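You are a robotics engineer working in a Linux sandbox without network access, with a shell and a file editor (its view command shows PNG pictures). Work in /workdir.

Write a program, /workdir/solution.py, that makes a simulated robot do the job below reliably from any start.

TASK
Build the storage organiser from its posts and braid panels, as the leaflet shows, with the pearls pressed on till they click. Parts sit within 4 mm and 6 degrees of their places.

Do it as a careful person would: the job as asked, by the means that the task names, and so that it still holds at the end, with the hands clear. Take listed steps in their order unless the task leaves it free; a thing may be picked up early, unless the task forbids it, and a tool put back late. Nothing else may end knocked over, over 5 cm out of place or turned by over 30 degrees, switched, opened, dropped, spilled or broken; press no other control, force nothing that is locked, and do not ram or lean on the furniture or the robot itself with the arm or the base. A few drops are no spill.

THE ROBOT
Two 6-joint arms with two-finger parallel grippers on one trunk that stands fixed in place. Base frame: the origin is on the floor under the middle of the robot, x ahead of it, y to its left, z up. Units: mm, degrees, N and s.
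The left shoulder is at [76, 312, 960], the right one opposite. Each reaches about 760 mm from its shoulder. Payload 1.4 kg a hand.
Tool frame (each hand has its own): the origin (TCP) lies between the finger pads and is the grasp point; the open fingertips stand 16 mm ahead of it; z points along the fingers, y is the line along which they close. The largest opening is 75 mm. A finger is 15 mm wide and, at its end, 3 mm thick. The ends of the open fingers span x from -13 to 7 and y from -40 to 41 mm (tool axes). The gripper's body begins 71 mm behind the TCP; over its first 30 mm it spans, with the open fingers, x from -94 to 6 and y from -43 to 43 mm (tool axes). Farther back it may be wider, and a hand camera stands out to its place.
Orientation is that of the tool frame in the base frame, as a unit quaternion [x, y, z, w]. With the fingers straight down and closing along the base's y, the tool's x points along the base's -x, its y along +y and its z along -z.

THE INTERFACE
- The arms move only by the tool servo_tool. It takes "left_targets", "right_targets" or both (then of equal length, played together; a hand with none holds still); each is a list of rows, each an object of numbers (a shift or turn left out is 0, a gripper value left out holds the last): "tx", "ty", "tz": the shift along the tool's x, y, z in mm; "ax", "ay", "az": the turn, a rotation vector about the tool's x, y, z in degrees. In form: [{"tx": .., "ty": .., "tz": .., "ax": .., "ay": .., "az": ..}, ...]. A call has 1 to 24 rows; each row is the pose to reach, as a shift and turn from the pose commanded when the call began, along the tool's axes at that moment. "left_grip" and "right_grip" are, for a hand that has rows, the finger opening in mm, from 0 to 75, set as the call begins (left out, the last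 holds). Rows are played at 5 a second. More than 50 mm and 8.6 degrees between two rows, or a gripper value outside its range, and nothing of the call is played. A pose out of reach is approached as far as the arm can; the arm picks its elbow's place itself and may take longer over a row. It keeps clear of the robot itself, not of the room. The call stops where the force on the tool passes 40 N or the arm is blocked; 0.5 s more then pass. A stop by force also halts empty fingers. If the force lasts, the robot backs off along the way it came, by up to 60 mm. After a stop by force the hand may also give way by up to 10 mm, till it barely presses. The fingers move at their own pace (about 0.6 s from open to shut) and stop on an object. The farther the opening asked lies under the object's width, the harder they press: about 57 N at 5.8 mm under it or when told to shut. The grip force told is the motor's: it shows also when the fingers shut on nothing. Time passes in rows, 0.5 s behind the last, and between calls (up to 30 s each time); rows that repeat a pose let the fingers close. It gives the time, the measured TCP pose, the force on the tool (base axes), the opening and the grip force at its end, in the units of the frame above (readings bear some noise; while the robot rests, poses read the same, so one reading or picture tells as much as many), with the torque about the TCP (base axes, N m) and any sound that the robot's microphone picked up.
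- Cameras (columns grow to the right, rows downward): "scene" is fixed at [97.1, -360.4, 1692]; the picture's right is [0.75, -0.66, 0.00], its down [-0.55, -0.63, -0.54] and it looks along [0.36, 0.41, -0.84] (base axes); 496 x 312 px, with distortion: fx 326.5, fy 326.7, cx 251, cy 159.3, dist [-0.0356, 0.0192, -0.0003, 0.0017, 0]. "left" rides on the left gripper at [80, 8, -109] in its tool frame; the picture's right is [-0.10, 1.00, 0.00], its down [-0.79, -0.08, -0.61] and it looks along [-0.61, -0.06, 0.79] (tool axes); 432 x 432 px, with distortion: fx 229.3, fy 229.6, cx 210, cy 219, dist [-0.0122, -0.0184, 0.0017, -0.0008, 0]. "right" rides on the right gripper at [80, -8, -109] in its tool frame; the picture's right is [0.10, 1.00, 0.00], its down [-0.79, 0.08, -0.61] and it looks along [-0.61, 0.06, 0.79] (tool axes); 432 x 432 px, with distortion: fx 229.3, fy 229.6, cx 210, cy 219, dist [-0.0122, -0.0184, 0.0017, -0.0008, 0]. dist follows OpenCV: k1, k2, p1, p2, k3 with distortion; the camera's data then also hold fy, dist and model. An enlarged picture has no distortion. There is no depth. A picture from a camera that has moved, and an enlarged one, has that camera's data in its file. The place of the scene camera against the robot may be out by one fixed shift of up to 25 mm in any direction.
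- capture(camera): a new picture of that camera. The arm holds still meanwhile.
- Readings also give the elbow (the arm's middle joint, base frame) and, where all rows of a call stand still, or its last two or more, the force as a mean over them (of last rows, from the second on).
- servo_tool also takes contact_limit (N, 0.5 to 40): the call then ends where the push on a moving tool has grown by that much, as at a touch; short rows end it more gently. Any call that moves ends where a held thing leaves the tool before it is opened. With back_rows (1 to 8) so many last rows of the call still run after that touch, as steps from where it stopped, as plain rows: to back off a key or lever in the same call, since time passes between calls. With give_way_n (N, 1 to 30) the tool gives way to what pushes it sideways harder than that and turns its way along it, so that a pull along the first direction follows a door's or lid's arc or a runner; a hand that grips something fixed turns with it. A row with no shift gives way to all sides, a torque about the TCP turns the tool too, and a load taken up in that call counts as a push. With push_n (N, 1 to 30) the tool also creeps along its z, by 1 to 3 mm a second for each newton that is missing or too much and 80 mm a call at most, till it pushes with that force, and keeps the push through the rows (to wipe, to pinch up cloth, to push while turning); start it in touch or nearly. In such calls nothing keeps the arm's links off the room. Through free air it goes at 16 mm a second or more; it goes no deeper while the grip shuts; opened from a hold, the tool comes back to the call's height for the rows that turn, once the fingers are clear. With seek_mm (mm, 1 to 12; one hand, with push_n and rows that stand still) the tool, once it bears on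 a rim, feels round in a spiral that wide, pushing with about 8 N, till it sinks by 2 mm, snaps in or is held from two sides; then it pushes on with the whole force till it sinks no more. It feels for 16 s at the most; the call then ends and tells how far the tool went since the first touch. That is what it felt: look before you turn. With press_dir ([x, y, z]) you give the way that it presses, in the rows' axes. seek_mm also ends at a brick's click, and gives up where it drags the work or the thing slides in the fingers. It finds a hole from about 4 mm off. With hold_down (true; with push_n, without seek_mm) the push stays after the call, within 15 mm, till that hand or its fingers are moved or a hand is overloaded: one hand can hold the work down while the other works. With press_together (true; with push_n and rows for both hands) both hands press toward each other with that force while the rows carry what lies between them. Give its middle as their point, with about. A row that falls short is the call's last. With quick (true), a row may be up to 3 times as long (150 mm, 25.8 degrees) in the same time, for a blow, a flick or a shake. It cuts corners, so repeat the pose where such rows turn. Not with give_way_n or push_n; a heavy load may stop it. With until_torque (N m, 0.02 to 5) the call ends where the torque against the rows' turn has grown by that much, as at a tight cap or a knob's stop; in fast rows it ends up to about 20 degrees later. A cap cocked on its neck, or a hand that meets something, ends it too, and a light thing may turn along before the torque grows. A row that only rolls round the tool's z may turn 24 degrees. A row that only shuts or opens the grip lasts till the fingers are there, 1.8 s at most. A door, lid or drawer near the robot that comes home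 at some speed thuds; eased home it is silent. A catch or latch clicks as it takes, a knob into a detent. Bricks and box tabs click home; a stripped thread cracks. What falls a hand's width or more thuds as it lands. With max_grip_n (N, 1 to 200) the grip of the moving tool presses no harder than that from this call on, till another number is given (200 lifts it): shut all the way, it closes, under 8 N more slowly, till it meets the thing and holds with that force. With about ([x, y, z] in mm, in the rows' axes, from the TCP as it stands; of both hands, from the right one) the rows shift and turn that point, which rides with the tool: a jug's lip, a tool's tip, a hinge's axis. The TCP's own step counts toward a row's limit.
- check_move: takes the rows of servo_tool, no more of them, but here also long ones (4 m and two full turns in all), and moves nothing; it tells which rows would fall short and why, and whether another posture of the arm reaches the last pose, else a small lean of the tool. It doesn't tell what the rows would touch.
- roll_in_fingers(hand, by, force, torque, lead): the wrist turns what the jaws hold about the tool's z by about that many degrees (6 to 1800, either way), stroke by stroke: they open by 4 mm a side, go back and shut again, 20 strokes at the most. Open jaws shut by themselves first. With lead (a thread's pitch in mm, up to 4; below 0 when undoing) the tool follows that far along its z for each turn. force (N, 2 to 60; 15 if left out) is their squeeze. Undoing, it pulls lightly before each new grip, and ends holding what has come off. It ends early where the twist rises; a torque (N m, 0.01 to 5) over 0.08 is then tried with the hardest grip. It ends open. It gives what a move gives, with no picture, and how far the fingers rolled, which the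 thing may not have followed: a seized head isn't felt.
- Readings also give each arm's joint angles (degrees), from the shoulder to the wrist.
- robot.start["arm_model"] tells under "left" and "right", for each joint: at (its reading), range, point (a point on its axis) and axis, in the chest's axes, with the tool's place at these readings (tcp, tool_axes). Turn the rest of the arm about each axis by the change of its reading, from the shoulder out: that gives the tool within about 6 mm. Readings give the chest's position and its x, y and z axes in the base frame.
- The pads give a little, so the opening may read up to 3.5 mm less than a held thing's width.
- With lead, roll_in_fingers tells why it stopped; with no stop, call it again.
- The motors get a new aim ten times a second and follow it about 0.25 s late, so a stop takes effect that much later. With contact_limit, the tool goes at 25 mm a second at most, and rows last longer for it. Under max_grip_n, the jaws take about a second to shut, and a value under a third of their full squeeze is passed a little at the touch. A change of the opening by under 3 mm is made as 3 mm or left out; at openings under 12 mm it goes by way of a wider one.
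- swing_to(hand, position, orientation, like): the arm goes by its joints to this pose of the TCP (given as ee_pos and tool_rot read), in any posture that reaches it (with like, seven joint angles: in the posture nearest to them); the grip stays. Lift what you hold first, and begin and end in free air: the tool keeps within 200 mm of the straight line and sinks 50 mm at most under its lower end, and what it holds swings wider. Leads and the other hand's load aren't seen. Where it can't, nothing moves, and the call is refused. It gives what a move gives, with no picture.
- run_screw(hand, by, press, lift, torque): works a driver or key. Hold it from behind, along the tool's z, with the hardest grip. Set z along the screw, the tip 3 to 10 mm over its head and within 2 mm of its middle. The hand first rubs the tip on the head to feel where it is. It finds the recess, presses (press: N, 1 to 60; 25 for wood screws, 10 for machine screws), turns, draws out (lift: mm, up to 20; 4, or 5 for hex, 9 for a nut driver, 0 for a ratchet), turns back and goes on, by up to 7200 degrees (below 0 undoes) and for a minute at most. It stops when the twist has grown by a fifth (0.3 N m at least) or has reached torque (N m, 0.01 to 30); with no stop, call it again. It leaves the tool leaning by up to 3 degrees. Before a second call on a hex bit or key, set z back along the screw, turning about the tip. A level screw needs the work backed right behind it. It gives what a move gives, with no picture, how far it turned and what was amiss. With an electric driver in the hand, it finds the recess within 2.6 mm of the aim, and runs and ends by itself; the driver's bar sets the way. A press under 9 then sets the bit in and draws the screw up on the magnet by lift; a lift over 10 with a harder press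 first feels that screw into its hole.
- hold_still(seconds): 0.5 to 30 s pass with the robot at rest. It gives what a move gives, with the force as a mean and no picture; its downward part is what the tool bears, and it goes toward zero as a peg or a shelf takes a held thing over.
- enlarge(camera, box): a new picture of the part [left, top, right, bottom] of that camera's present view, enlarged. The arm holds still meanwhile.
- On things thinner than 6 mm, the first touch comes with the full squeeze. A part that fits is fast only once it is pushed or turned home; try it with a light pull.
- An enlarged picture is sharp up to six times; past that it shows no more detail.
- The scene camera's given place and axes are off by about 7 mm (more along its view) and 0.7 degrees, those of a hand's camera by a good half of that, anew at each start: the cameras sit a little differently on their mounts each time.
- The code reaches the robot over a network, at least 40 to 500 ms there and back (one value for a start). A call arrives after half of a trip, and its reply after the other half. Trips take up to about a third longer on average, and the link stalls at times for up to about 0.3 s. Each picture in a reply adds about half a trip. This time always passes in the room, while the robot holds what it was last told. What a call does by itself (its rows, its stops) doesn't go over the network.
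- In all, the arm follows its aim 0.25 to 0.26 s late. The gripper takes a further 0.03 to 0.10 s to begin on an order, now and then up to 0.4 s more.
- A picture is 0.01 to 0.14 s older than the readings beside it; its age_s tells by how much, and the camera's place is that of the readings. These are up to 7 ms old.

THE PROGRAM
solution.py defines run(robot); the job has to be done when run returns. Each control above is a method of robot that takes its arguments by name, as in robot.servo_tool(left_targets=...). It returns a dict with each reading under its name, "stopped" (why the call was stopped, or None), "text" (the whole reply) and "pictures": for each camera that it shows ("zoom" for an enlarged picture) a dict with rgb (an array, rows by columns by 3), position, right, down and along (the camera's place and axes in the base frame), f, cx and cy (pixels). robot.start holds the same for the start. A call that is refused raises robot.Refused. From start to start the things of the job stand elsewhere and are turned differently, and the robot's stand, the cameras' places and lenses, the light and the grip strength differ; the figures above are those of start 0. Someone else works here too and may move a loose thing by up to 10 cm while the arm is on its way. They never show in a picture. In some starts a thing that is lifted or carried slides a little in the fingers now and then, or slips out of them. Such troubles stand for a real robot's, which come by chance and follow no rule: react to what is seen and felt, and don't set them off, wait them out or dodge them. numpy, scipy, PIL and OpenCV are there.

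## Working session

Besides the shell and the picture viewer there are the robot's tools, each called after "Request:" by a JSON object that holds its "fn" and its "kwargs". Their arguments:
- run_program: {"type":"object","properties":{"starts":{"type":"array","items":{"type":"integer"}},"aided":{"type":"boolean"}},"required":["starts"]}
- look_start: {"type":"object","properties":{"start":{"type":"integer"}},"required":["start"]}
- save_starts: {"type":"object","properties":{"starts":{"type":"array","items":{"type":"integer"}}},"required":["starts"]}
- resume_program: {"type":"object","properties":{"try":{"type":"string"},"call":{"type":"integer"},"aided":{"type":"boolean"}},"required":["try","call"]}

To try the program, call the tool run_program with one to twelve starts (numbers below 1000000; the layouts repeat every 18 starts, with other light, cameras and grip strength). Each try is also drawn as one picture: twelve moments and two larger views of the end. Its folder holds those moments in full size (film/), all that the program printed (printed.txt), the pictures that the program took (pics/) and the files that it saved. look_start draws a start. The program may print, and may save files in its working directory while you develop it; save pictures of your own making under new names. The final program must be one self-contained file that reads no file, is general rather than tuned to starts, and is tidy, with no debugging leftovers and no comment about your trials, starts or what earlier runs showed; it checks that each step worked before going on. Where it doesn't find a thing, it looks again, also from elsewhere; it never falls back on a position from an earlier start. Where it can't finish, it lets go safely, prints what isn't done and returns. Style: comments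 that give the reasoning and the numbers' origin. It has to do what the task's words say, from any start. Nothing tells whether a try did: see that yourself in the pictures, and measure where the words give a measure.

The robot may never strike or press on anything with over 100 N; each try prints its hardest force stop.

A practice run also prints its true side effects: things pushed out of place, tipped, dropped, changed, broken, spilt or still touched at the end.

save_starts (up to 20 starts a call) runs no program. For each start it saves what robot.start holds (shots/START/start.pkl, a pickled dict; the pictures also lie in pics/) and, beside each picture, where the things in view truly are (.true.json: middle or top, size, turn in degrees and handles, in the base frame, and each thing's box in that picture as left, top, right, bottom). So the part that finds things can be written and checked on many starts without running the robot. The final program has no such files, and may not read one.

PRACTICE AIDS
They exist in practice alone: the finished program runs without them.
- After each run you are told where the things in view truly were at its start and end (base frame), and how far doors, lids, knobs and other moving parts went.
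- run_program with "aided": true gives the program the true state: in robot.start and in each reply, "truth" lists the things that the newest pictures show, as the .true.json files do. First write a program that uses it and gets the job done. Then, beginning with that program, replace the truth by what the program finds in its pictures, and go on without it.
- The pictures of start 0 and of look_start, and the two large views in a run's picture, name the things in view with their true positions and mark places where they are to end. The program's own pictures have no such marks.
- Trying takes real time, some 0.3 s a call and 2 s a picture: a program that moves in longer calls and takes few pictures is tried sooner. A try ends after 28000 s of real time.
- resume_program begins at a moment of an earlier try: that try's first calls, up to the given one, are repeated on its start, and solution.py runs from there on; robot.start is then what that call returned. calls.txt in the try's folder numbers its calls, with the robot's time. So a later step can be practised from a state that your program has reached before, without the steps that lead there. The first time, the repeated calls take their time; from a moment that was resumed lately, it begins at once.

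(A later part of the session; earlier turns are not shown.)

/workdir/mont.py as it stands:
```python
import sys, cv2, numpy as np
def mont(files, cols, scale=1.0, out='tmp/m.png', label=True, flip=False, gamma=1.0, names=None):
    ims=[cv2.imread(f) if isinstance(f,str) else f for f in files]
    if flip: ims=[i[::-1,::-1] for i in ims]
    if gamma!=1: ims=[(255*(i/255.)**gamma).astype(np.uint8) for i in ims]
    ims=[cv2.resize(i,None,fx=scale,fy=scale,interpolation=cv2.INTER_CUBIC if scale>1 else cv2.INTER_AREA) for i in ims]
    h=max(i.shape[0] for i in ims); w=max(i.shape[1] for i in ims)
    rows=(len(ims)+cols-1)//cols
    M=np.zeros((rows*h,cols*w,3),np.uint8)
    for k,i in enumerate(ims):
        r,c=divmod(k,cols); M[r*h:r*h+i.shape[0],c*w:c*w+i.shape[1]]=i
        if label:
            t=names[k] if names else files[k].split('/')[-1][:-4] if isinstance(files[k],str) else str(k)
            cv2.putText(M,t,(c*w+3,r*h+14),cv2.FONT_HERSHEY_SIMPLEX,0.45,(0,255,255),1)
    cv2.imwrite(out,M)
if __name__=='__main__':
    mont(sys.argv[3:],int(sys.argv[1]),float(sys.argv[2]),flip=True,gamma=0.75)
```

View /workdir/tmp/m.png

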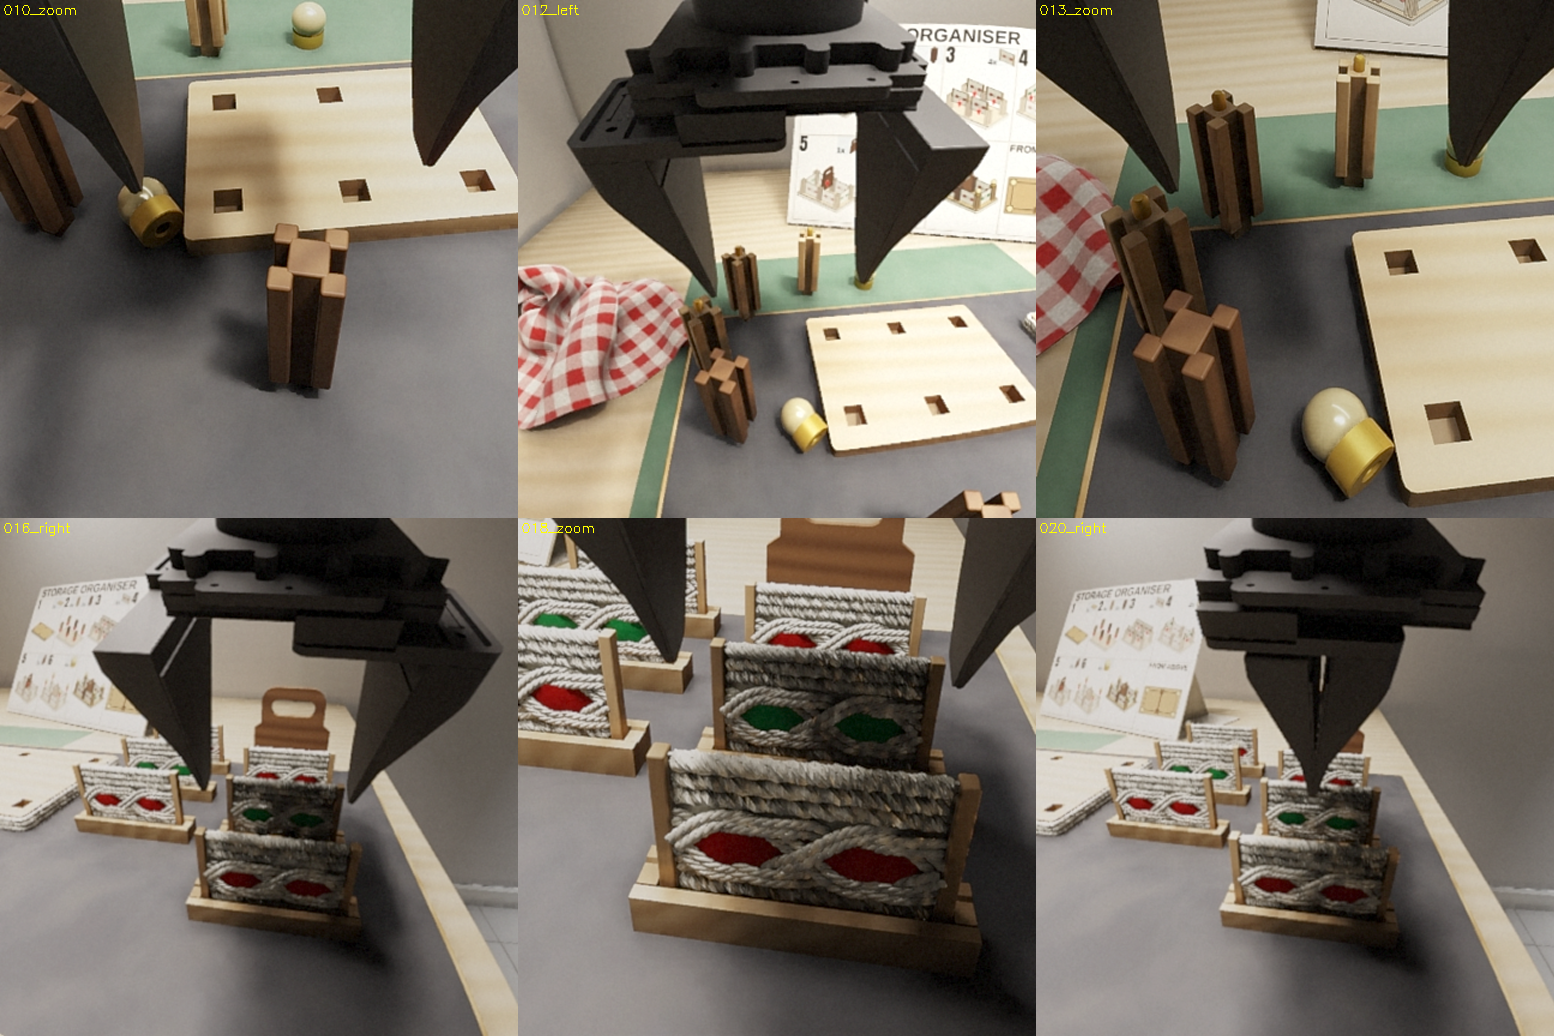

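```bash
cd /workdir; cat > kin1.py <<'E'
import numpy as np
from scipy.spatial.transform import Rotation as Rot
def rv(v): return Rot.from_rotvec(v).as_matrix()
DOWN=np.diag([-1.,1,-1])
def toolR(yaw,tilt,side=0):
    return rv(np.radians([0,0,yaw]))@rv(np.radians([0,-tilt,0]))@rv(np.radians([side,0,0]))@DOWN
LIM=np.array([[-148,173],[-88,118],[2,175],[-88,88],[2,178],[-118,118.]])
L1=264.;L2=np.hypot(245,60);A2=np.arctan2(60,245)
def ik(hand,p,R):
    s=1 if hand=='left' else -1
    W=np.asarray(p,float)-166.3*R[:,2]-44*R[:,0]-[60,300*s,960]
    az=np.arctan2(W[1],W[0]); Rl=rv([0,0,-az])@R; z=Rl[:,2]
    phi=np.arctan2(-z[2],z[0]); psi=np.arcsin(np.clip(z[1],-1,1))
    X=(rv([0,phi,0])@rv([0,0,psi])).T@Rl[:,0]
    roll=np.arctan2(X[1],-X[2])
    r=np.hypot(W[0],W[1])-20-74*np.cos(phi); h=W[2]+74*np.sin(phi)
    d=np.hypot(r,h)
    if d>L1+L2: return None
    b=np.arccos(np.clip((d*d-L1**2-L2**2)/(2*L1*L2),-1,1))
    q2=np.arctan2(r,h)-np.arctan2(L2*np.sin(b),L1+L2*np.cos(b)); q4=b+A2
    q5=phi+np.pi/2-q2-q4
    return np.degrees([-s*az,q2,q4,q5,np.pi/2+s*psi,-s*roll])
def margin(hand,p,R):
    q=ik(hand,p,R)
    if q is None: return -99
    m=np.minimum(q-LIM[:,0],LIM[:,1]-q); m[2]=min(m[2],q[2]-14-8)
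    return m.min()
if __name__=='__main__':
    import pickle
    from kin0 import Kin
    np.set_printoptions(precision=1,suppress=True,linewidth=200)
    s=pickle.load(open('shots/0/start.pkl','rb'))
    for h in ['left','right']:
        K=Kin(s,h); q=np.array([20,30,80,30,60,40.]); print(ik(h,*K.fk(q)))
    def rng(h,p,yaw,side=0):
        ok=[t for t in range(-70,111,5) if margin(h,p,toolR(yaw,t,side))>2]
        if not ok: return '-'
        out=[];a=ok[0]
        for u,v in zip(ok,ok[1:]+[999]):
            if v!=u+5: out.append(f'{a}..{u}'); a=v
        return ','.join(out)
    for bx,by in [(550,100),(550,50),(550,0),(500,100),(500,50),(500,0),(500,-50),(450,-50),(400,-50),(400,0),(430,0)]:
        print('BASE',bx,by)
        for n,dx,dy,z in [('pick',80,-210,810),('pick',15,-210,810),('pick',15,-335,810),('div',80,-335,855),('put',48,48,880),('put',48,-48,880),('put',-48,48,880),('put',-48,-48,880)]:
            p=(bx+dx,by+dy,z)
            print('  ',n,p,'R+90',rng('right',p,90),'R-90',rng('right',p,-90),'| L-90',rng('left',p,-90),'L+90',rng('left',p,90))
E
python3 kin1.py
```

```text
[20.  30.  79.9 30.  60.  40. ]
[20. 30. 80. 30. 60. 40.]
BASE 550 100
   pick (630, -110, 810) R+90 - R-90 - | L-90 - L+90 -
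   pick (565, -110, 810) R+90 25..85 R-90 -70..0 | L-90 60..105 L+90 -
   pick (565, -235, 810) R+90 -10..60 R-90 -55..25 | L-90 - L+90 -
   div (630, -235, 855) R+90 - R-90 - | L-90 - L+90 -
   put (598, 148, 880) R+90 - R-90 - | L-90 - L+90 -
   put (598, 52, 880) R+90 70..105 R-90 - | L-90 65..95 L+90 -70..-55
   put (502, 148, 880) R+90 50..105 R-90 - | L-90 -10..85 L+90 -70..20
   put (502, 52, 880) R+90 35..95 R-90 - | L-90 15..90 L+90 -65..0
BASE 550 50
   pick (630, -160, 810) R+90 - R-90 - | L-90 - L+90 -
   pick (565, -160, 810) R+90 10..80 R-90 -70..10 | L-90 75..95 L+90 -
   pick (565, -285, 810) R+90 -25..50 R-90 -35..40 | L-90 - L+90 -
   div (630, -285, 855) R+90 - R-90 - | L-90 - L+90 -
   put (598, 98, 880) R+90 75..100 R-90 - | L-90 65..85 L+90 -70..-60
   put (598, 2, 880) R+90 65..100 R-90 -55..-55 | L-90 65..100 L+90 -55..-55
   put (502, 98, 880) R+90 45..100 R-90 - | L-90 5..90 L+90 -70..10
   put (502, 2, 880) R+90 25..95 R-90 -40..-25 | L-90 25..90 L+90 -45..-20
BASE 550 0
   pick (630, -210, 810) R+90 - R-90 - | L-90 - L+90 -
   pick (565, -210, 810) R+90 0..70 R-90 -60..20 | L-90 - L+90 -
   pick (565, -335, 810) R+90 -45..35 R-90 -20..55 | L-90 - L+90 -
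   div (630, -335, 855) R+90 - R-90 - | L-90 - L+90 -
   put (598, 48, 880) R+90 70..105 R-90 - | L-90 65..95 L+90 -70..-55
   put (598, -48, 880) R+90 65..95 R-90 -70..-55 | L-90 70..105 L+90 -
   put (502, 48, 880) R+90 35..95 R-90 - | L-90 15..90 L+90 -65..0
   put (502, -48, 880) R+90 15..90 R-90 -65..0 | L-90 35..95 L+90 -
BASE 500 100
   pick (580, -110, 810) R+90 35..85 R-90 -70..-15 | L-90 70..100 L+90 -
   pick (515, -110, 810) R+90 -5..85 R-90 -70..20 | L-90 45..100 L+90 -
   pick (515, -235, 810) R+90 -40..65 R-90 -70..45 | L-90 75..95 L+90 -
   div (580, -235, 855) R+90 - R-90 - | L-90 - L+90 -
   put (548, 148, 880) R+90 65..110 R-90 - | L-90 15..85 L+90 -70..0
   put (548, 52, 880) R+90 50..100 R-90 - | L-90 35..90 L+90 -70..-15
   put (452, 148, 880) R+90 40..100 R-90 - | L-90 -25..85 L+90 -70..20
   put (452, 52, 880) R+90 20..95 R-90 - | L-90 -5..90 L+90 -65..-5
BASE 500 50
   pick (580, -160, 810) R+90 25..80 R-90 -65..-5 | L-90 85..85 L+90 -
   pick (515, -160, 810) R+90 -20..80 R-90 -70..30 | L-90 55..110 L+90 -
   pick (515, -285, 810) R+90 -50..60 R-90 -60..55 | L-90 - L+90 -
   div (580, -285, 855) R+90 - R-90 - | L-90 - L+90 -
   put (548, 98, 880) R+90 60..105 R-90 - | L-90 25..90 L+90 -70..-5
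   put (548, 2, 880) R+90 45..95 R-90 -50..-25 | L-90 40..95 L+90 -50..-25
   put (452, 98, 880) R+90 30..95 R-90 - | L-90 -10..90 L+90 -70..10
   put (452, 2, 880) R+90 10..90 R-90 - | L-90 5..90 L+90 -
BASE 500 0
   pick (580, -210, 810) R+90 15..60 R-90 -45..5 | L-90 - L+90 -
   pick (515, -210, 810) R+90 -30..70 R-90 -70..40 | L-90 65..105 L+90 -
   pick (515, -335, 810) R+90 -65..50 R-90 -45..60 | L-90 - L+90 -
   div (580, -335, 855) R+90 - R-90 - | L-90 - L+90 -
   put (548, 48, 880) R+90 50..100 R-90 - | L-90 35..90 L+90 -70..-15
   put (548, -48, 880) R+90 35..90 R-90 -70..-15 | L-90 50..100 L+90 -
   put (452, 48, 880) R+90 20..90 R-90 - | L-90 0..90 L+90 -60..-10
   put (452, -48, 880) R+90 0..90 R-90 -60..-10 | L-90 20..90 L+90 -
BASE 500 -50
   pick (580, -260, 810) R+90 5..45 R-90 -25..15 | L-90 - L+90 -
   pick (515, -260, 810) R+90 -45..65 R-90 -65..50 | L-90 - L+90 -
   pick (515, -385, 810) R+90 -70..40 R-90 -35..70 | L-90 - L+90 -
   div (580, -385, 855) R+90 -40..-15 R-90 40..45 | L-90 - L+90 -
   put (548, -2, 880) R+90 40..95 R-90 -50..-25 | L-90 45..95 L+90 -50..-25
   put (548, -98, 880) R+90 25..90 R-90 -70..-5 | L-90 60..105 L+90 -
   put (452, -2, 880) R+90 5..90 R-90 - | L-90 10..90 L+90 -
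   put (452, -98, 880) R+90 -10..90 R-90 -70..10 | L-90 30..95 L+90 -
BASE 450 -50
   pick (530, -260, 810) R+90 -40..65 R-90 -60..45 | L-90 - L+90 -
   pick (465, -260, 810) R+90 -55..60 R-90 -70..45 | L-90 65..105 L+90 -
   pick (465, -385, 810) R+90 -70..35 R-90 -45..70 | L-90 - L+90 -
   div (530, -385, 855) R+90 -70..30 R-90 -20..70 | L-90 - L+90 -
   put (498, -2, 880) R+90 20..90 R-90 -45..-20 | L-90 25..90 L+90 -40..-25
   put (498, -98, 880) R+90 0..90 R-90 -70..10 | L-90 40..100 L+90 -
   put (402, -2, 880) R+90 -5..90 R-90 - | L-90 0..90 L+90 -
   put (402, -98, 880) R+90 -20..90 R-90 -70..0 | L-90 20..90 L+90 -
BASE 400 -50
   pick (480, -260, 810) R+90 -55..60 R-90 -70..45 | L-90 70..100 L+90 -
   pick (415, -260, 810) R+90 -65..60 R-90 -70..40 | L-90 50..110 L+90 -
   pick (415, -385, 810) R+90 -70..30 R-90 -55..70 | L-90 - L+90 -
   div (480, -385, 855) R+90 -70..35 R-90 -40..70 | L-90 - L+90 -
   put (448, -2, 880) R+90 5..90 R-90 - | L-90 5..90 L+90 -
   put (448, -98, 880) R+90 -15..90 R-90 -70..5 | L-90 30..95 L+90 -
   put (352, -2, 880) R+90 -10..85 R-90 - | L-90 -10..85 L+90 -
   put (352, -98, 880) R+90 -30..85 R-90 -70..-10 | L-90 10..90 L+90 -
BASE 400 0
   pick (480, -210, 810) R+90 -40..70 R-90 -70..35 | L-90 55..110 L+90 -
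   pick (415, -210, 810) R+90 -55..70 R-90 -70..30 | L-90 40..100 L+90 -
   pick (415, -335, 810) R+90 -70..45 R-90 -65..55 | L-90 75..95 L+90 -
   div (480, -335, 855) R+90 -65..45 R-90 -50..60 | L-90 - L+90 -
   put (448, 48, 880) R+90 20..90 R-90 - | L-90 -5..90 L+90 -60..-10
   put (448, -48, 880) R+90 -5..90 R-90 -60..-10 | L-90 20..90 L+90 -
   put (352, 48, 880) R+90 0..90 R-90 - | L-90 -20..85 L+90 -
   put (352, -48, 880) R+90 -20..85 R-90 - | L-90 0..90 L+90 -
BASE 430 0
   pick (510, -210, 810) R+90 -35..70 R-90 -70..40 | L-90 65..105 L+90 -
   pick (445, -210, 810) R+90 -50..70 R-90 -70..35 | L-90 45..100 L+90 -
   pick (445, -335, 810) R+90 -70..45 R-90 -60..60 | L-90 - L+90 -
   div (510, -335, 855) R+90 -60..45 R-90 -45..60 | L-90 - L+90 -
   put (478, 48, 880) R+90 25..95 R-90 - | L-90 5..90 L+90 -65..-5
   put (478, -48, 880) R+90 5..90 R-90 -65..-5 | L-90 25..95 L+90 -
   put (382, 48, 880) R+90 5..90 R-90 - | L-90 -15..85 L+90 -50..-25
   put (382, -48, 880) R+90 -15..85 R-90 -50..-25 | L-90 5..90 L+90 -
```

```bash
cd /workdir
cat > solution.py <<'E'
import numpy as np, pickle, time
from scipy.spatial.transform import Rotation as Rot
def rv(v): return Rot.from_rotvec(v).as_matrix()
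DOWN=np.diag([-1.,1,-1])
def toolR(yaw,tilt,side=0):
    return rv(np.radians([0,0,yaw]))@rv(np.radians([0,-tilt,0]))@rv(np.radians([side,0,0]))@DOWN
def run(robot):
    st={}
    def show(r,h):
        print(r['t'],r['stopped'],r[h+'_ee_pos'],r[h+'_ft_force'],[(t['name'][:5],t['centre'],t['yaw']) for t in r['truth'] if 'base' in t['name']]); st.update(r)
    def sw(h,p,R):
        r=robot.swing_to(hand=h,position=list(map(float,p)),orientation=Rot.from_matrix(R).as_quat().tolist()); show(r,h); return r
    def mv(h,d,n=6,**k):
        R=Rot.from_quat(st[h+'_tool_rot']).as_matrix(); v=R.T@np.array(d,float)
        rows=[dict(zip(('tx','ty','tz'),map(float,v*(i+1)/n))) for i in range(n)]
        r=robot.servo_tool(**{h+'_targets':rows},**k); show(r,h)
    sw('right',(520,-335,900),toolR(0,40))
    robot.capture(camera='right')
    robot.enlarge(camera='right',box=[108,30,324,246])
    sw('right',(400,-335,950),toolR(0,5))
    sw('left',(520,60,930),toolR(0,55))
    robot.capture(camera='left')
    robot.enlarge(camera='left',box=[130,200,330,400])
    mv('left',(0,0,0),3,left_grip=0)
    sw('left',(380,0,850),toolR(-30,10))
    robot.capture(camera='left')
    mv('left',(0,0,-100),8,contact_limit=8)
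    mv('left',(0,0,8),2)
    robot.capture(camera='left')
    for i in range(5):
        mv('left',(15,0,0),3,contact_limit=15)
        robot.capture(camera='left')
    mv('left',(-20,0,80),4)
    robot.capture(camera='scene')
    mv('left',(0,0,10),4)
E
```

```text
(no output)
```

Request:
{"fn": "run_program", "kwargs": {"starts": [0], "aided": true}}

```text
start 0: the program ran to its end; ended at 26 s after 26 calls; force stops 0; side effects: none; picture: runs/004_start0/film.png
truly, at the start (base frame, mm): organiser base middle [500.0, 0.0, 757.0], turned -90.0 degrees; corner post middle [550.0, 411.0, 792.0], turned 36.0 degrees; corner post middle [649.0, 318.0, 783.0], turned -102.0 degrees; dark post middle [426.0, 285.0, 788.0], turned -13.0 degrees; dark post middle [504.0, 392.0, 788.0], turned -25.0 degrees; corner post middle [331.0, 265.0, 792.0], turned 146.0 degrees; corner post middle [611.0, 387.0, 792.0], turned 40.0 degrees; braid panel middle [580.0, -210.0, 780.0], turned -90.0 degrees; braid panel middle [515.0, -335.0, 780.0], turned -90.0 degrees; braid panel middle [450.0, -210.0, 780.0], turned -90.0 degrees; braid panel middle [385.0, -335.0, 780.0], turned -90.0 degrees; braid panel middle [450.0, -335.0, 780.0], turned -90.0 degrees; braid panel middle [515.0, -210.0, 780.0], turned -90.0 degrees; handle divider middle [580.0, -335.0, 803.0], turned -90.0 degrees; pearl finial middle [441.0, 429.0, 761.0], turned 15.0 degrees; pearl finial middle [501.0, 348.0, 761.0], turned 123.0 degrees
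truly, at the end (base frame, mm): organiser base middle [513.0, 1.0, 757.0], turned -90.0 degrees; corner post middle [550.0, 411.0, 792.0], turned 36.0 degrees; corner post middle [649.0, 318.0, 783.0], turned -102.0 degrees; dark post middle [426.0, 285.0, 788.0], turned -13.0 degrees; corner post middle [331.0, 265.0, 792.0], turned 146.0 degrees; corner post middle [611.0, 387.0, 792.0], turned 41.0 degrees; braid panel middle [580.0, -210.0, 780.0], turned -90.0 degrees; braid panel middle [515.0, -335.0, 780.0], turned -90.0 degrees; braid panel middle [450.0, -210.0, 780.0], turned -90.0 degrees; braid panel middle [385.0, -335.0, 780.0], turned -90.0 degrees; braid panel middle [450.0, -335.0, 780.0], turned -90.0 degrees; braid panel middle [515.0, -210.0, 780.0], turned -90.0 degrees; handle divider middle [580.0, -335.0, 803.0], turned -90.0 degrees; pearl finial middle [655.0, 250.0, 755.0], turned -154.0 degrees; pearl finial middle [334.0, 325.0, 761.0], turned 52.0 degrees; black work board middle [455.0, 0.0, 752.0], turned -90.0 degrees
1.2 None [508.1, -336.5, 896.3] [-0.1, 0.4, 1.2] [('organ', [500.0, 0.0, 757.0], -90.0)]
3.1 None [413.9, -333.8, 949.1] [-4.3, 1.2, -0.5] [('organ', [500.0, 0.0, 757.0], -90.0)]
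4.8 None [513.9, 62.2, 925.2] [-3.5, 2.6, 0.5] [('organ', [500.0, 0.0, 757.0], -90.0)]
7.1 None [518.4, 60.2, 930.4] [-3.3, 2.3, 0.0] [('organ', [500.0, 0.0, 757.0], -90.0)]
8.3 None [393.9, -5.8, 851.4] [-3.6, 3.7, -0.3] [('organ', [500.0, 0.0, 757.0], -90.0)]
13.4 stopped in row 8 (left hand): the force on the tool changed by as much as was asked; the commanded pose now lies on the row's line, as far along as the tool got [375.3, 3.1, 767.3] [-3.6, 3.5, 0.7] [('organ', [500.0, 0.0, 757.0], -90.0)]
14.5 None [375.6, 2.5, 770.3] [1.6, 0.1, -2.9] [('organ', [500.0, 0.0, 757.0], -90.0)]
16.1 None [390.3, 0.4, 773.7] [-3.9, 2.4, 1.2] [('organ', [500.0, 0.0, 757.0], -90.0)]
17.7 None [406.3, -0.1, 773.8] [-3.5, 3.8, 0.2] [('organ', [500.0, 0.0, 757.0], -90.0)]
19.3 None [420.7, -0.5, 774.0] [-4.5, 2.2, 0.4] [('organ', [500.0, 0.0, 757.0], -90.0)]
20.9 None [425.2, 0.4, 774.8] [-7.0, 3.3, 3.8] [('organ', [503.0, 0.0, 757.0], -90.0)]
22.6 None [434.2, 1.2, 775.9] [-9.6, 3.6, 4.8] [('organ', [510.0, 0.0, 757.0], -90.0)]
24.4 None [426.1, -1.1, 847.2] [-0.3, -0.1, -2.6] [('organ', [513.0, 1.0, 757.0], -90.0)]
26.2 None [425.2, -0.5, 857.8] [0.1, -0.1, -1.5] [('organ', [513.0, 1.0, 757.0], -90.0)]
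```

```bash
cd /workdir; ls runs/004_start0/pics/*.png | tr '\n' ' '; python3 mont.py 3 1.3 $(ls runs/004_start0/pics/*.png | sed -n '4,8p;12p')
```

```text
runs/004_start0/pics/000_left.png runs/004_start0/pics/000_right.png runs/004_start0/pics/000_scene.png runs/004_start0/pics/002_right.png runs/004_start0/pics/003_zoom.png runs/004_start0/pics/006_left.png runs/004_start0/pics/007_zoom.png runs/004_start0/pics/011_left.png runs/004_start0/pics/015_left.png runs/004_start0/pics/017_left.png runs/004_start0/pics/019_left.png runs/004_start0/pics/022_left.png runs/004_start0/pics/024_left.png runs/004_start0/pics/026_left.png runs/004_start0/pics/029_scene.png 
```

View /workdir/tmp/m.png

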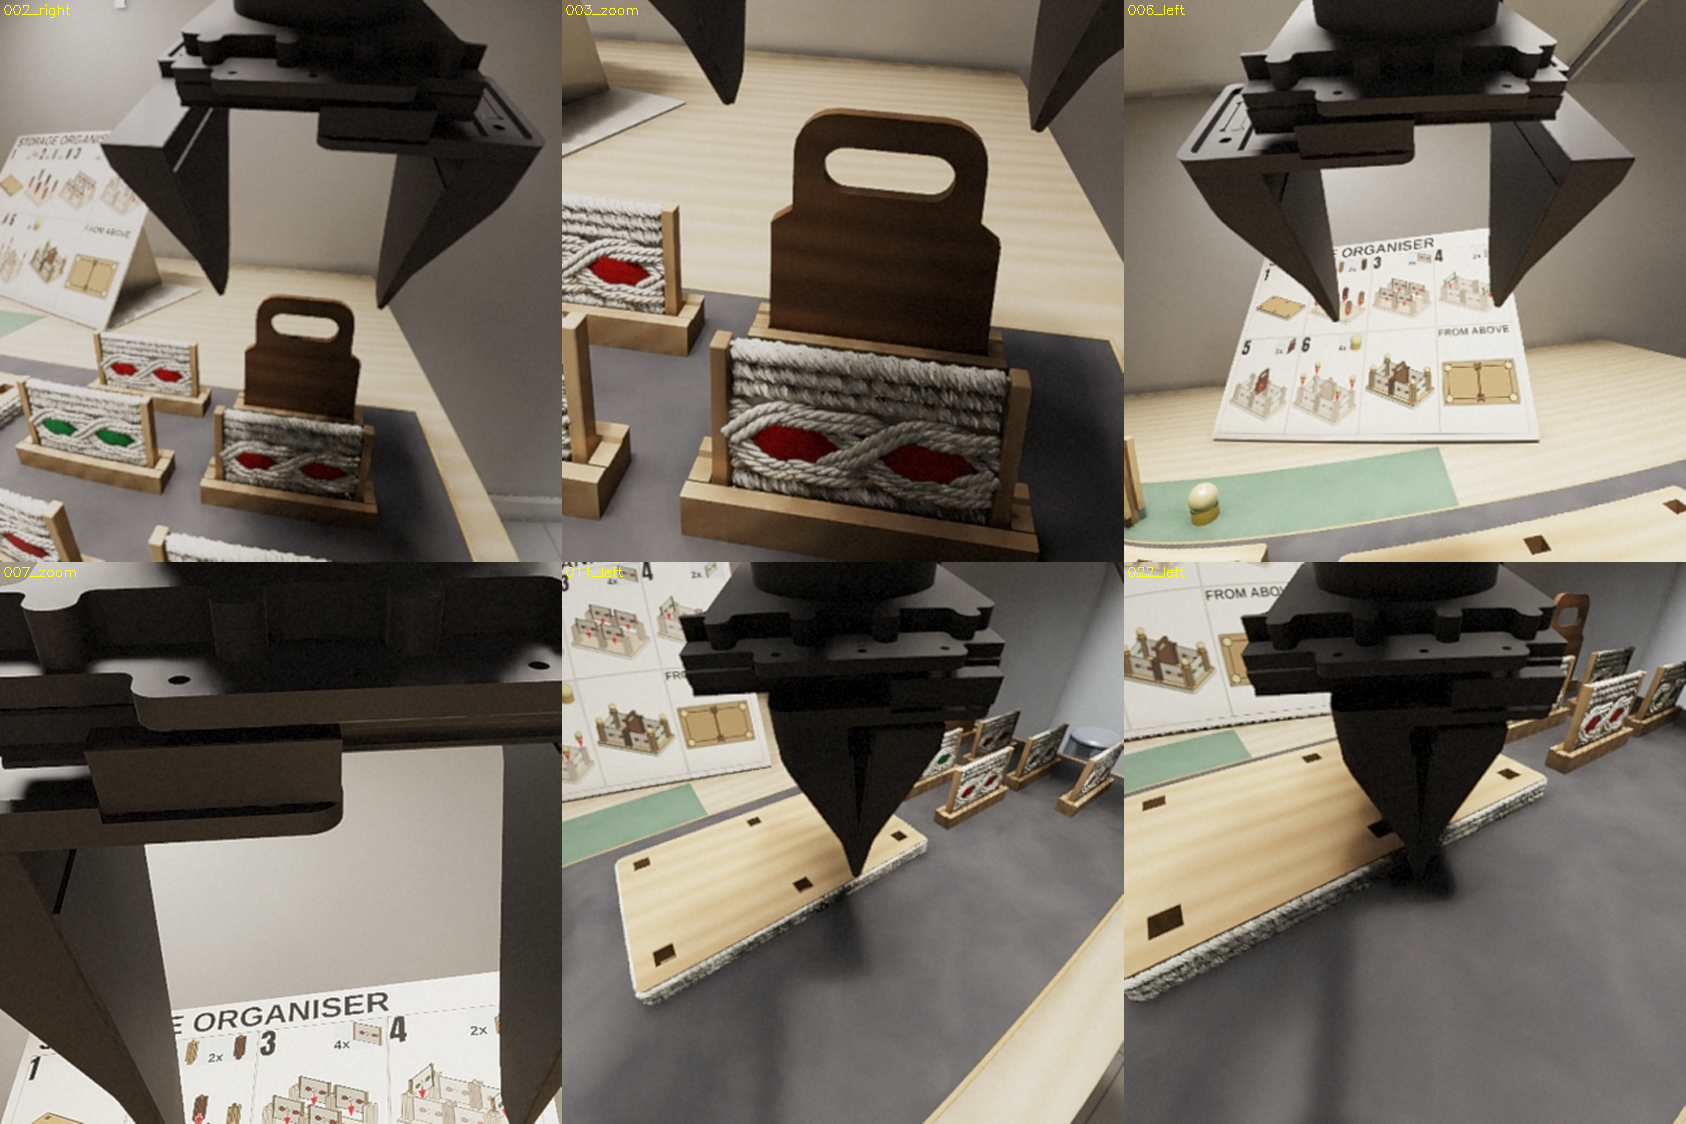

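```bash
cd /workdir
cat > head.py <<'E'
import numpy as np, pickle, time
from scipy.spatial.transform import Rotation as Rot
def rv(v): return Rot.from_rotvec(v).as_matrix()
DOWN=np.diag([-1.,1,-1])
def toolR(yaw,tilt,side=0):
    return rv(np.radians([0,0,yaw]))@rv(np.radians([0,-tilt,0]))@rv(np.radians([side,0,0]))@DOWN
class X:
    def __init__(s,robot): s.r=robot; s.log=[]; s.cmd={}; s.last=robot.start
    def rec(s,kind,h,r):
        s.last=r
        s.log.append(dict(kind=kind,h=h,t=r['t'],cmd=s.cmd[h],p=r[h+'_ee_pos'],quat=r[h+'_tool_rot'],q=r[h+'_joint angles'],f=r[h+'_ft_force'],tq=r[h+'_torque'],w=r[h+'_width'],stopped=r['stopped']))
    def swing(s,h,p,R):
        r=s.r.swing_to(hand=h,position=list(map(float,p)),orientation=Rot.from_matrix(R).as_quat().tolist()); s.cmd[h]=(np.array(p,float),R); s.rec('swing',h,r)
    def rows(s,h,poses,**k):
        p0,R0=s.cmd[h]
        rows=[dict(zip(('tx','ty','tz','ax','ay','az'),map(float,np.r_[R0.T@(p-p0),np.degrees(Rot.from_matrix(R0.T@R).as_rotvec())]))) for p,R in poses]
        r=s.r.servo_tool(**{h+'_targets':rows},**k); s.cmd[h]=poses[-1]; s.rec('rows',h,r)
    def hold(s,h,t=0.5): s.rec('hold',h,s.r.hold_still(seconds=t))
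    def pic(s,h,box=None):
        r=s.r.capture(camera=h)['pictures'][h] if box is None else s.r.enlarge(camera=h,box=box)['pictures']['zoom']
        s.log.append(dict(kind='pic',h=h,pic=r))
    def save(s): pickle.dump(s.log,open('log.pkl','wb'))
E
cp head.py solution.py; cat >> solution.py <<'E'
def run(robot):
    x=X(robot); h='left'
    R=toolR(0,25); p=np.array([450,30,850.])
    x.swing(h,p,R)
    for t in (0.5,0.5,1,2,4): x.hold(h,t)
    for ax in range(3):
        for sg in (1,-1,-1,1):
            for i in range(6):
                p=p+np.eye(3)[ax]*sg*1.5
                x.rows(h,[(p,R)]*2)
        x.hold(h,2)
    x.save()
E
```

```text
(no output)
```

Request:
{"fn": "run_program", "kwargs": {"starts": [0]}}

```text
start 0: the program ran to its end; ended at 102 s after 81 calls; force stops 0; side effects: none; picture: runs/005_start0/film.png
truly, at the start (base frame, mm): organiser base middle [500.0, 0.0, 757.0], turned -90.0 degrees; corner post middle [550.0, 411.0, 792.0], turned 36.0 degrees; corner post middle [649.0, 318.0, 783.0], turned -102.0 degrees; dark post middle [426.0, 285.0, 788.0], turned -13.0 degrees; dark post middle [504.0, 392.0, 788.0], turned -25.0 degrees; corner post middle [331.0, 265.0, 792.0], turned 146.0 degrees; corner post middle [611.0, 387.0, 792.0], turned 40.0 degrees; braid panel middle [580.0, -210.0, 780.0], turned -90.0 degrees; braid panel middle [515.0, -335.0, 780.0], turned -90.0 degrees; braid panel middle [450.0, -210.0, 780.0], turned -90.0 degrees; braid panel middle [385.0, -335.0, 780.0], turned -90.0 degrees; braid panel middle [450.0, -335.0, 780.0], turned -90.0 degrees; braid panel middle [515.0, -210.0, 780.0], turned -90.0 degrees; handle divider middle [580.0, -335.0, 803.0], turned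 -90.0 degrees; pearl finial middle [441.0, 429.0, 761.0], turned 15.0 degrees; pearl finial middle [501.0, 348.0, 761.0], turned 123.0 degrees
truly, at the end (base frame, mm): organiser base middle [500.0, 0.0, 757.0], turned -90.0 degrees; corner post middle [550.0, 411.0, 792.0], turned 36.0 degrees; corner post middle [649.0, 318.0, 783.0], turned -102.0 degrees; dark post middle [426.0, 285.0, 788.0], turned -13.0 degrees; dark post middle [504.0, 392.0, 788.0], turned -25.0 degrees; corner post middle [331.0, 265.0, 792.0], turned 146.0 degrees; corner post middle [611.0, 387.0, 792.0], turned 40.0 degrees; braid panel middle [580.0, -210.0, 780.0], turned -90.0 degrees; braid panel middle [515.0, -335.0, 780.0], turned -90.0 degrees; braid panel middle [450.0, -210.0, 780.0], turned -90.0 degrees; braid panel middle [385.0, -335.0, 780.0], turned -90.0 degrees; braid panel middle [450.0, -335.0, 780.0], turned -90.0 degrees; braid panel middle [515.0, -210.0, 780.0], turned -90.0 degrees; handle divider middle [580.0, -335.0, 803.0], turned -90.0 degrees; pearl finial middle [441.0, 429.0, 761.0], turned 15.0 degrees; pearl finial middle [501.0, 348.0, 761.0], turned 123.0 degrees
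```

```bash
cd /workdir; ls runs/*/log.pkl; python3 - <<'E'
import pickle,numpy as np,glob
from kin1 import *
np.set_printoptions(precision=1,suppress=True,linewidth=200,sign=' ')
L=pickle.load(open(sorted(glob.glob('runs/*/log.pkl'))[-1],'rb'))
for e in L:
    q=np.array(e['q'])[[0,1,3,4,5,6]]; qc=ik(e['h'],*e['cmd'])
    print(e['kind'][0],e['t'],e['cmd'][0],np.array(e['p']),q,qc-q)
E
```

```text
runs/005_start0/log.pkl
s 1.7 [ 450.   30.  850.] [ 444.9   31.6  849.9] [  36.8   38.2   83.5   38.8  103.6   32.6] [ 0.1  0.2 -0.1 -1.1  1.1  1.6]
h 2.9 [ 450.   30.  850.] [ 447.3   30.7  850.3] [  36.9   38.3   83.4   38.4  104.3   33.9] [ 0.   0.1  0.  -0.7  0.4  0.3]
h 4.1 [ 450.   30.  850.] [ 447.3   30.7  850.3] [  36.9   38.3   83.4   38.4  104.3   33.9] [ 0.   0.1  0.  -0.7  0.4  0.3]
h 5.8 [ 450.   30.  850.] [ 447.4   30.6  850.2] [  36.9   38.3   83.4   38.4  104.3   33.9] [ 0.   0.1  0.  -0.7  0.4  0.3]
h 8.5 [ 450.   30.  850.] [ 447.5   30.6  850.2] [  36.9   38.3   83.4   38.4  104.3   33.9] [ 0.   0.1  0.  -0.7  0.4  0.3]
h 13.2 [ 450.   30.  850.] [ 447.6   30.6  850.1] [  36.9   38.4   83.4   38.4  104.3   33.9] [ 0.   0.   0.  -0.7  0.4  0.3]
r 14.3 [ 451.5   30.   850. ] [ 449.8   29.4  851. ] [  36.9   38.6   82.8   38.4  104.3   33.9] [-0.1  0.1  0.2 -0.5  0.4  0.2]
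r 15.4 [ 453.   30.  850.] [ 450.6   29.2  850.8] [  36.8   38.7   82.6   38.4  104.3   33.9] [-0.1  0.2 -0.1 -0.4  0.3  0.1]
r 16.5 [ 454.5   30.   850. ] [ 454.4   28.   852. ] [  36.7   39.1   81.8   38.4  104.3   33.9] [-0.1  0.1  0.3 -0.2  0.3  0. ]
r 17.6 [ 456.   30.  850.] [ 454.6   28.1  851.3] [  36.6   39.2   81.7   38.4  104.3   33.9] [-0.2  0.3 -0.  -0.1  0.2 -0.1]
r 18.8 [ 457.5   30.   850. ] [ 457.6   28.1  851.9] [  36.4   39.5   81.1   38.4  104.3   33.9] [-0.1  0.2  0.1  0.1  0.2 -0.2]
r 19.9 [ 459.   30.  850.] [ 460.1   27.4  852.6] [  36.3   39.8   80.5   38.5  104.3   33.9] [-0.1  0.2  0.3  0.1  0.2 -0.3]
r 21.0 [ 457.5   30.   850. ] [ 457.9   28.   851. ] [  36.4   39.7   81.    38.5  104.3   33.9] [-0.1  0.   0.2 -0.   0.2 -0.2]
r 22.1 [ 456.   30.  850.] [ 455.4   29.   849. ] [  36.5   39.7   81.5   38.5  104.3   33.9] [-0.1 -0.2  0.2 -0.2  0.2 -0.1]
r 23.2 [ 454.5   30.   850. ] [ 453.7   29.4  847.8] [  36.6   39.7   81.7   38.5  104.3   33.9] [-0.  -0.5  0.4 -0.3  0.3  0. ]
r 24.3 [ 453.   30.  850.] [ 452.    30.4  847.4] [  36.6   39.4   82.3   38.5  104.3   33.9] [ 0.1 -0.5  0.2 -0.5  0.3  0.1]
r 25.4 [ 451.5   30.   850. ] [ 450.1   31.   847.5] [  36.7   39.1   82.7   38.5  104.3   33.9] [ 0.1 -0.4  0.3 -0.6  0.4  0.2]
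r 26.5 [ 450.   30.  850.] [ 447.7   30.9  847.3] [  36.9   38.8   83.2   38.4  104.3   34. ] [ 0.  -0.4  0.2 -0.7  0.4  0.2]
r 27.6 [ 448.5   30.   850. ] [ 446.    30.9  847.6] [  37.    38.6   83.5   38.4  104.3   34.1] [ 0.  -0.4  0.3 -0.8  0.4  0.2]
r 28.8 [ 447.   30.  850.] [ 444.1   31.2  847.5] [  37.1   38.2   84.2   38.2  104.4   34.2] [ 0.  -0.3  0.1 -0.8  0.4  0.3]
r 29.9 [ 445.5   30.   850. ] [ 443.3   31.2  847.5] [  37.2   38.1   84.4   38.1  104.4   34.2] [ 0.  -0.5  0.3 -0.8  0.4  0.4]
r 31.0 [ 444.   30.  850.] [ 442.2   30.9  847.7] [  37.3   37.9   84.6   38.1  104.5   34.3] [ 0.1 -0.5  0.5 -0.9  0.4  0.4]
r 32.1 [ 442.5   30.   850. ] [ 439.8   30.9  846.8] [  37.5   37.6   85.3   37.8  104.5   34.5] [-0.  -0.5  0.2 -0.8  0.4  0.3]
r 33.2 [ 441.   30.  850.] [ 438.8   31.   847.1] [  37.6   37.4   85.6   37.7  104.6   34.6] [ 0.  -0.5  0.3 -0.8  0.3  0.3]
r 34.3 [ 442.5   30.   850. ] [ 439.4   31.9  847.1] [  37.4   37.4   85.6   37.7  104.6   34.6] [ 0.1 -0.3 -0.1 -0.7  0.3  0.2]
r 35.4 [ 444.   30.  850.] [ 442.    30.9  848.9] [  37.3   37.5   85.1   37.7  104.6   34.6] [ 0.1 -0.1  0.  -0.5  0.3  0.1]
r 36.5 [ 445.5   30.   850. ] [ 443.3   30.5  849.7] [  37.2   37.5   84.8   37.7  104.6   34.6] [ 0.   0.1 -0.1 -0.4  0.2 -0. ]
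r 37.6 [ 447.   30.  850.] [ 445.8   29.6  851.1] [  37.2   37.7   84.2   37.7  104.5   34.6] [-0.1  0.2  0.1 -0.3  0.3 -0.1]
r 38.8 [ 448.5   30.   850. ] [ 447.6   29.5  850.5] [  37.    38.1   83.9   37.7  104.5   34.6] [ 0.   0.1 -0.1 -0.1  0.2 -0.3]
r 39.9 [ 450.   30.  850.] [ 449.5   28.9  851.4] [  37.    38.2   83.5   37.7  104.5   34.6] [-0.1  0.2 -0.1  0.   0.2 -0.4]
h 42.6 [ 450.   30.  850.] [ 450.    28.5  851.6] [  37.    38.2   83.4   37.7  104.5   34.6] [-0.1  0.2  0.   0.   0.2 -0.4]
r 43.7 [ 450.    31.5  850. ] [ 449.7   29.9  850.8] [  36.9   38.2   83.5   37.7  104.5   34.5] [-0.2  0.   0.3 -0.2  0.1 -0.4]
r 44.8 [ 450.   33.  850.] [ 449.3   32.3  849.6] [  36.6   38.2   83.9   37.7  104.5   34.5] [-0.  -0.2  0.2 -0.3  0.1 -0.6]
r 45.9 [ 450.    34.5  850. ] [ 448.6   34.4  848.2] [  36.5   38.1   84.2   37.7  104.5   34.4] [-0.1 -0.3  0.3 -0.5  0.  -0.6]
r 47.0 [ 450.   36.  850.] [ 448.2   36.3  847.5] [  36.4   38.    84.5   37.7  104.5   34.3] [-0.1 -0.4  0.3 -0.7 -0.  -0.7]
r 48.1 [ 450.    37.5  850. ] [ 447.6   39.1  846.8] [  36.1   37.8   85.    37.6  104.5   34.1] [ 0.  -0.4  0.1 -0.8 -0.1 -0.6]
r 49.2 [ 450.   39.  850.] [ 448.1   40.7  847.3] [  35.9   37.6   85.2   37.4  104.5   33.9] [ 0.1 -0.4  0.3 -0.7 -0.1 -0.6]
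r 50.3 [ 450.    37.5  850. ] [ 447.5   39.6  847.5] [  36.1   37.6   85.2   37.4  104.5   33.9] [ 0.  -0.2 -0.1 -0.6 -0.1 -0.4]
r 51.4 [ 450.   36.  850.] [ 448.5   37.7  849. ] [  36.2   37.6   84.9   37.4  104.5   33.9] [ 0.1 -0.  -0.1 -0.4 -0.  -0.3]
r 52.6 [ 450.    34.5  850. ] [ 451.1   34.7  851.1] [  36.3   37.8   84.1   37.4  104.5   34. ] [ 0.1 -0.   0.4 -0.2  0.  -0.2]
r 53.7 [ 450.   33.  850.] [ 451.4   32.8  851.5] [  36.5   38.    83.8   37.4  104.5   34. ] [ 0.1 -0.   0.3 -0.   0.1 -0.1]
r 54.8 [ 450.    31.5  850. ] [ 450.8   31.   850.7] [  36.7   38.2   83.7   37.4  104.5   34. ] [ 0.   0.   0.1  0.1  0.1  0.1]
r 55.9 [ 450.   30.  850.] [ 450.9   29.5  850.9] [  36.8   38.3   83.5   37.5  104.5   34. ] [ 0.1  0.1 -0.1  0.2  0.2  0.2]
r 57.0 [ 450.    28.5  850. ] [ 451.6   27.8  851.8] [  36.9   38.5   83.    37.6  104.6   34. ] [ 0.2  0.1  0.1  0.3  0.2  0.4]
r 58.1 [ 450.   27.  850.] [ 450.8   26.2  851.3] [  37.2   38.6   82.9   37.7  104.6   34.2] [ 0.   0.2 -0.2  0.4  0.2  0.3]
r 59.2 [ 450.    25.5  850. ] [ 450.7   24.   851.5] [  37.4   38.8   82.5   37.9  104.6   34.4] [-0.   0.2 -0.2  0.4  0.3  0.3]
r 60.3 [ 450.   24.  850.] [ 450.8   22.3  850.9] [  37.5   39.1   82.1   38.   104.6   34.6] [ 0.   0.1 -0.1  0.5  0.3  0.2]
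r 61.5 [ 450.    22.5  850. ] [ 450.5   21.   851.7] [  37.7   39.2   81.7   38.3  104.6   34.7] [-0.   0.3 -0.1  0.4  0.4  0.3]
r 62.6 [ 450.   21.  850.] [ 450.9   20.3  852.4] [  37.7   39.3   81.3   38.6  104.6   34.8] [ 0.1  0.4 -0.1  0.2  0.4  0.3]
r 63.7 [ 450.    22.5  850. ] [ 450.5   21.3  851.8] [  37.6   39.3   81.5   38.6  104.6   34.8] [ 0.1  0.2  0.1  0.1  0.4  0.2]
r 64.8 [ 450.   24.  850.] [ 450.3   21.9  851.1] [  37.6   39.3   81.6   38.6  104.6   34.8] [-0.1 -0.1  0.4 -0.1  0.3  0. ]
r 65.9 [ 450.    25.5  850. ] [ 449.5   24.8  849.4] [  37.4   39.2   82.1   38.5  104.6   34.7] [-0.  -0.2  0.2 -0.2  0.3 -0. ]
r 67.2 [ 450.   27.  850.] [ 448.2   26.6  848. ] [  37.3   39.2   82.5   38.5  104.6   34.7] [-0.1 -0.4  0.2 -0.4  0.2 -0.2]
r 68.3 [ 450.    28.5  850. ] [ 447.2   28.5  847.1] [  37.2   39.    82.9   38.5  104.6   34.7] [-0.1 -0.4  0.2 -0.6  0.2 -0.3]
r 69.5 [ 450.   30.  850.] [ 447.7   30.4  846.5] [  37.    38.9   83.3   38.3  104.6   34.7] [-0.1 -0.5  0.1 -0.6  0.1 -0.5]
h 72.2 [ 450.   30.  850.] [ 447.7   30.5  846.6] [  37.    38.8   83.3   38.3  104.6   34.7] [-0.1 -0.4  0.1 -0.6  0.1 -0.5]
r 73.2 [ 450.    30.   851.5] [ 447.8   30.2  848.3] [  37.    38.6   83.3   38.3  104.6   34.7] [-0.1 -0.3 -0.1 -0.3  0.1 -0.5]
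r 74.3 [ 450.   30.  853.] [ 448.9   30.   849.7] [  36.9   38.6   83.1   38.3  104.6   34.7] [ 0.  -0.4 -0.  -0.   0.1 -0.5]
r 75.5 [ 450.    30.   854.5] [ 450.3   29.2  851.2] [  36.9   38.6   82.8   38.3  104.6   34.7] [ 0.  -0.5  0.1  0.3  0.1 -0.5]
r 76.6 [ 450.   30.  856.] [ 450.3   29.3  852.7] [  36.9   38.4   82.8   38.4  104.6   34.7] [ 0.  -0.4 -0.1  0.5  0.1 -0.5]
r 77.7 [ 450.    30.   857.5] [ 450.1   28.8  854.5] [  36.9   38.3   82.5   38.8  104.6   34.7] [ 0.  -0.4  0.   0.4  0.1 -0.5]
r 78.8 [ 450.   30.  859.] [ 449.9   28.8  855.4] [  37.    38.2   82.4   39.1  104.6   34.7] [-0.1 -0.4 -0.1  0.3  0.1 -0.5]
r 79.9 [ 450.    30.   857.5] [ 450.4   28.8  856. ] [  36.9   38.3   82.2   39.1  104.6   34.7] [ 0.  -0.4  0.3  0.1  0.1 -0.5]
r 81.0 [ 450.   30.  856.] [ 450.4   29.   855.9] [  36.9   38.3   82.3   39.1  104.6   34.7] [ 0.  -0.3  0.4 -0.2  0.1 -0.5]
r 82.1 [ 450.    30.   854.5] [ 449.5   29.8  854.4] [  36.9   38.3   82.5   39.1  104.6   34.7] [ 0.  -0.2  0.4 -0.5  0.1 -0.5]
r 83.2 [ 450.   30.  853.] [ 448.5   30.7  852.9] [  36.9   38.3   82.8   39.1  104.6   34.7] [ 0.  -0.1  0.3 -0.8  0.1 -0.5]
r 84.3 [ 450.    30.   851.5] [ 449.    30.3  852.2] [  36.9   38.3   82.9   38.7  104.6   34.7] [ 0.   0.   0.3 -0.7  0.1 -0.5]
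r 85.5 [ 450.   30.  850.] [ 449.1   30.3  851.7] [  36.9   38.4   83.    38.5  104.6   34.7] [ 0.   0.   0.4 -0.8  0.1 -0.5]
r 86.6 [ 450.    30.   848.5] [ 448.4   29.8  850.6] [  37.    38.4   83.3   38.2  104.6   34.7] [-0.1  0.1  0.3 -0.8  0.1 -0.5]
r 87.7 [ 450.   30.  847.] [ 448.4   30.2  848.8] [  36.9   38.5   83.5   37.9  104.6   34.7] [ 0.   0.1  0.3 -0.7  0.1 -0.5]
r 88.8 [ 450.    30.   845.5] [ 448.5   30.3  847.7] [  36.9   38.5   83.7   37.7  104.6   34.7] [ 0.   0.2  0.2 -0.8  0.1 -0.5]
r 89.9 [ 450.   30.  844.] [ 448.2   29.8  845.9] [  37.    38.8   83.7   37.6  104.6   34.7] [-0.1  0.1  0.4 -1.   0.1 -0.5]
r 91.0 [ 450.    30.   842.5] [ 448.3   29.7  844.8] [  37.    38.8   84.    37.2  104.6   34.7] [-0.1  0.2  0.3 -0.9  0.1 -0.5]
r 92.1 [ 450.   30.  841.] [ 449.    29.6  842.7] [  36.9   39.1   83.9   36.9  104.6   34.7] [ 0.  -0.   0.5 -0.9  0.1 -0.5]
r 93.2 [ 450.    30.   842.5] [ 449.1   29.8  842.9] [  36.9   39.1   84.    36.9  104.6   34.7] [ 0.  -0.1  0.3 -0.6  0.1 -0.5]
r 94.4 [ 450.   30.  844.] [ 449.1   29.9  843.1] [  36.9   39.    83.9   36.9  104.6   34.7] [ 0.  -0.1  0.2 -0.3  0.1 -0.5]
r 95.5 [ 450.    30.   845.5] [ 450.    29.7  843.8] [  36.9   39.    83.8   36.9  104.6   34.7] [ 0.  -0.3  0.1 -0.   0.1 -0.5]
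r 96.6 [ 450.   30.  847.] [ 450.1   29.   844.7] [  36.9   39.    83.7   36.9  104.6   34.7] [ 0.  -0.4  0.1  0.3  0.1 -0.5]
r 97.7 [ 450.    30.   848.5] [ 449.9   28.8  845.1] [  37.    38.9   83.7   37.   104.6   34.7] [-0.1 -0.4 -0.1  0.4  0.1 -0.5]
r 98.8 [ 450.   30.  850.] [ 449.7   29.3  846.6] [  36.9   38.8   83.6   37.4  104.6   34.7] [ 0.  -0.4 -0.2  0.3  0.1 -0.5]
h 101.5 [ 450.   30.  850.] [ 449.8   29.2  847. ] [  36.9   38.7   83.5   37.4  104.6   34.7] [ 0.  -0.3 -0.1  0.3  0.1 -0.5]
```

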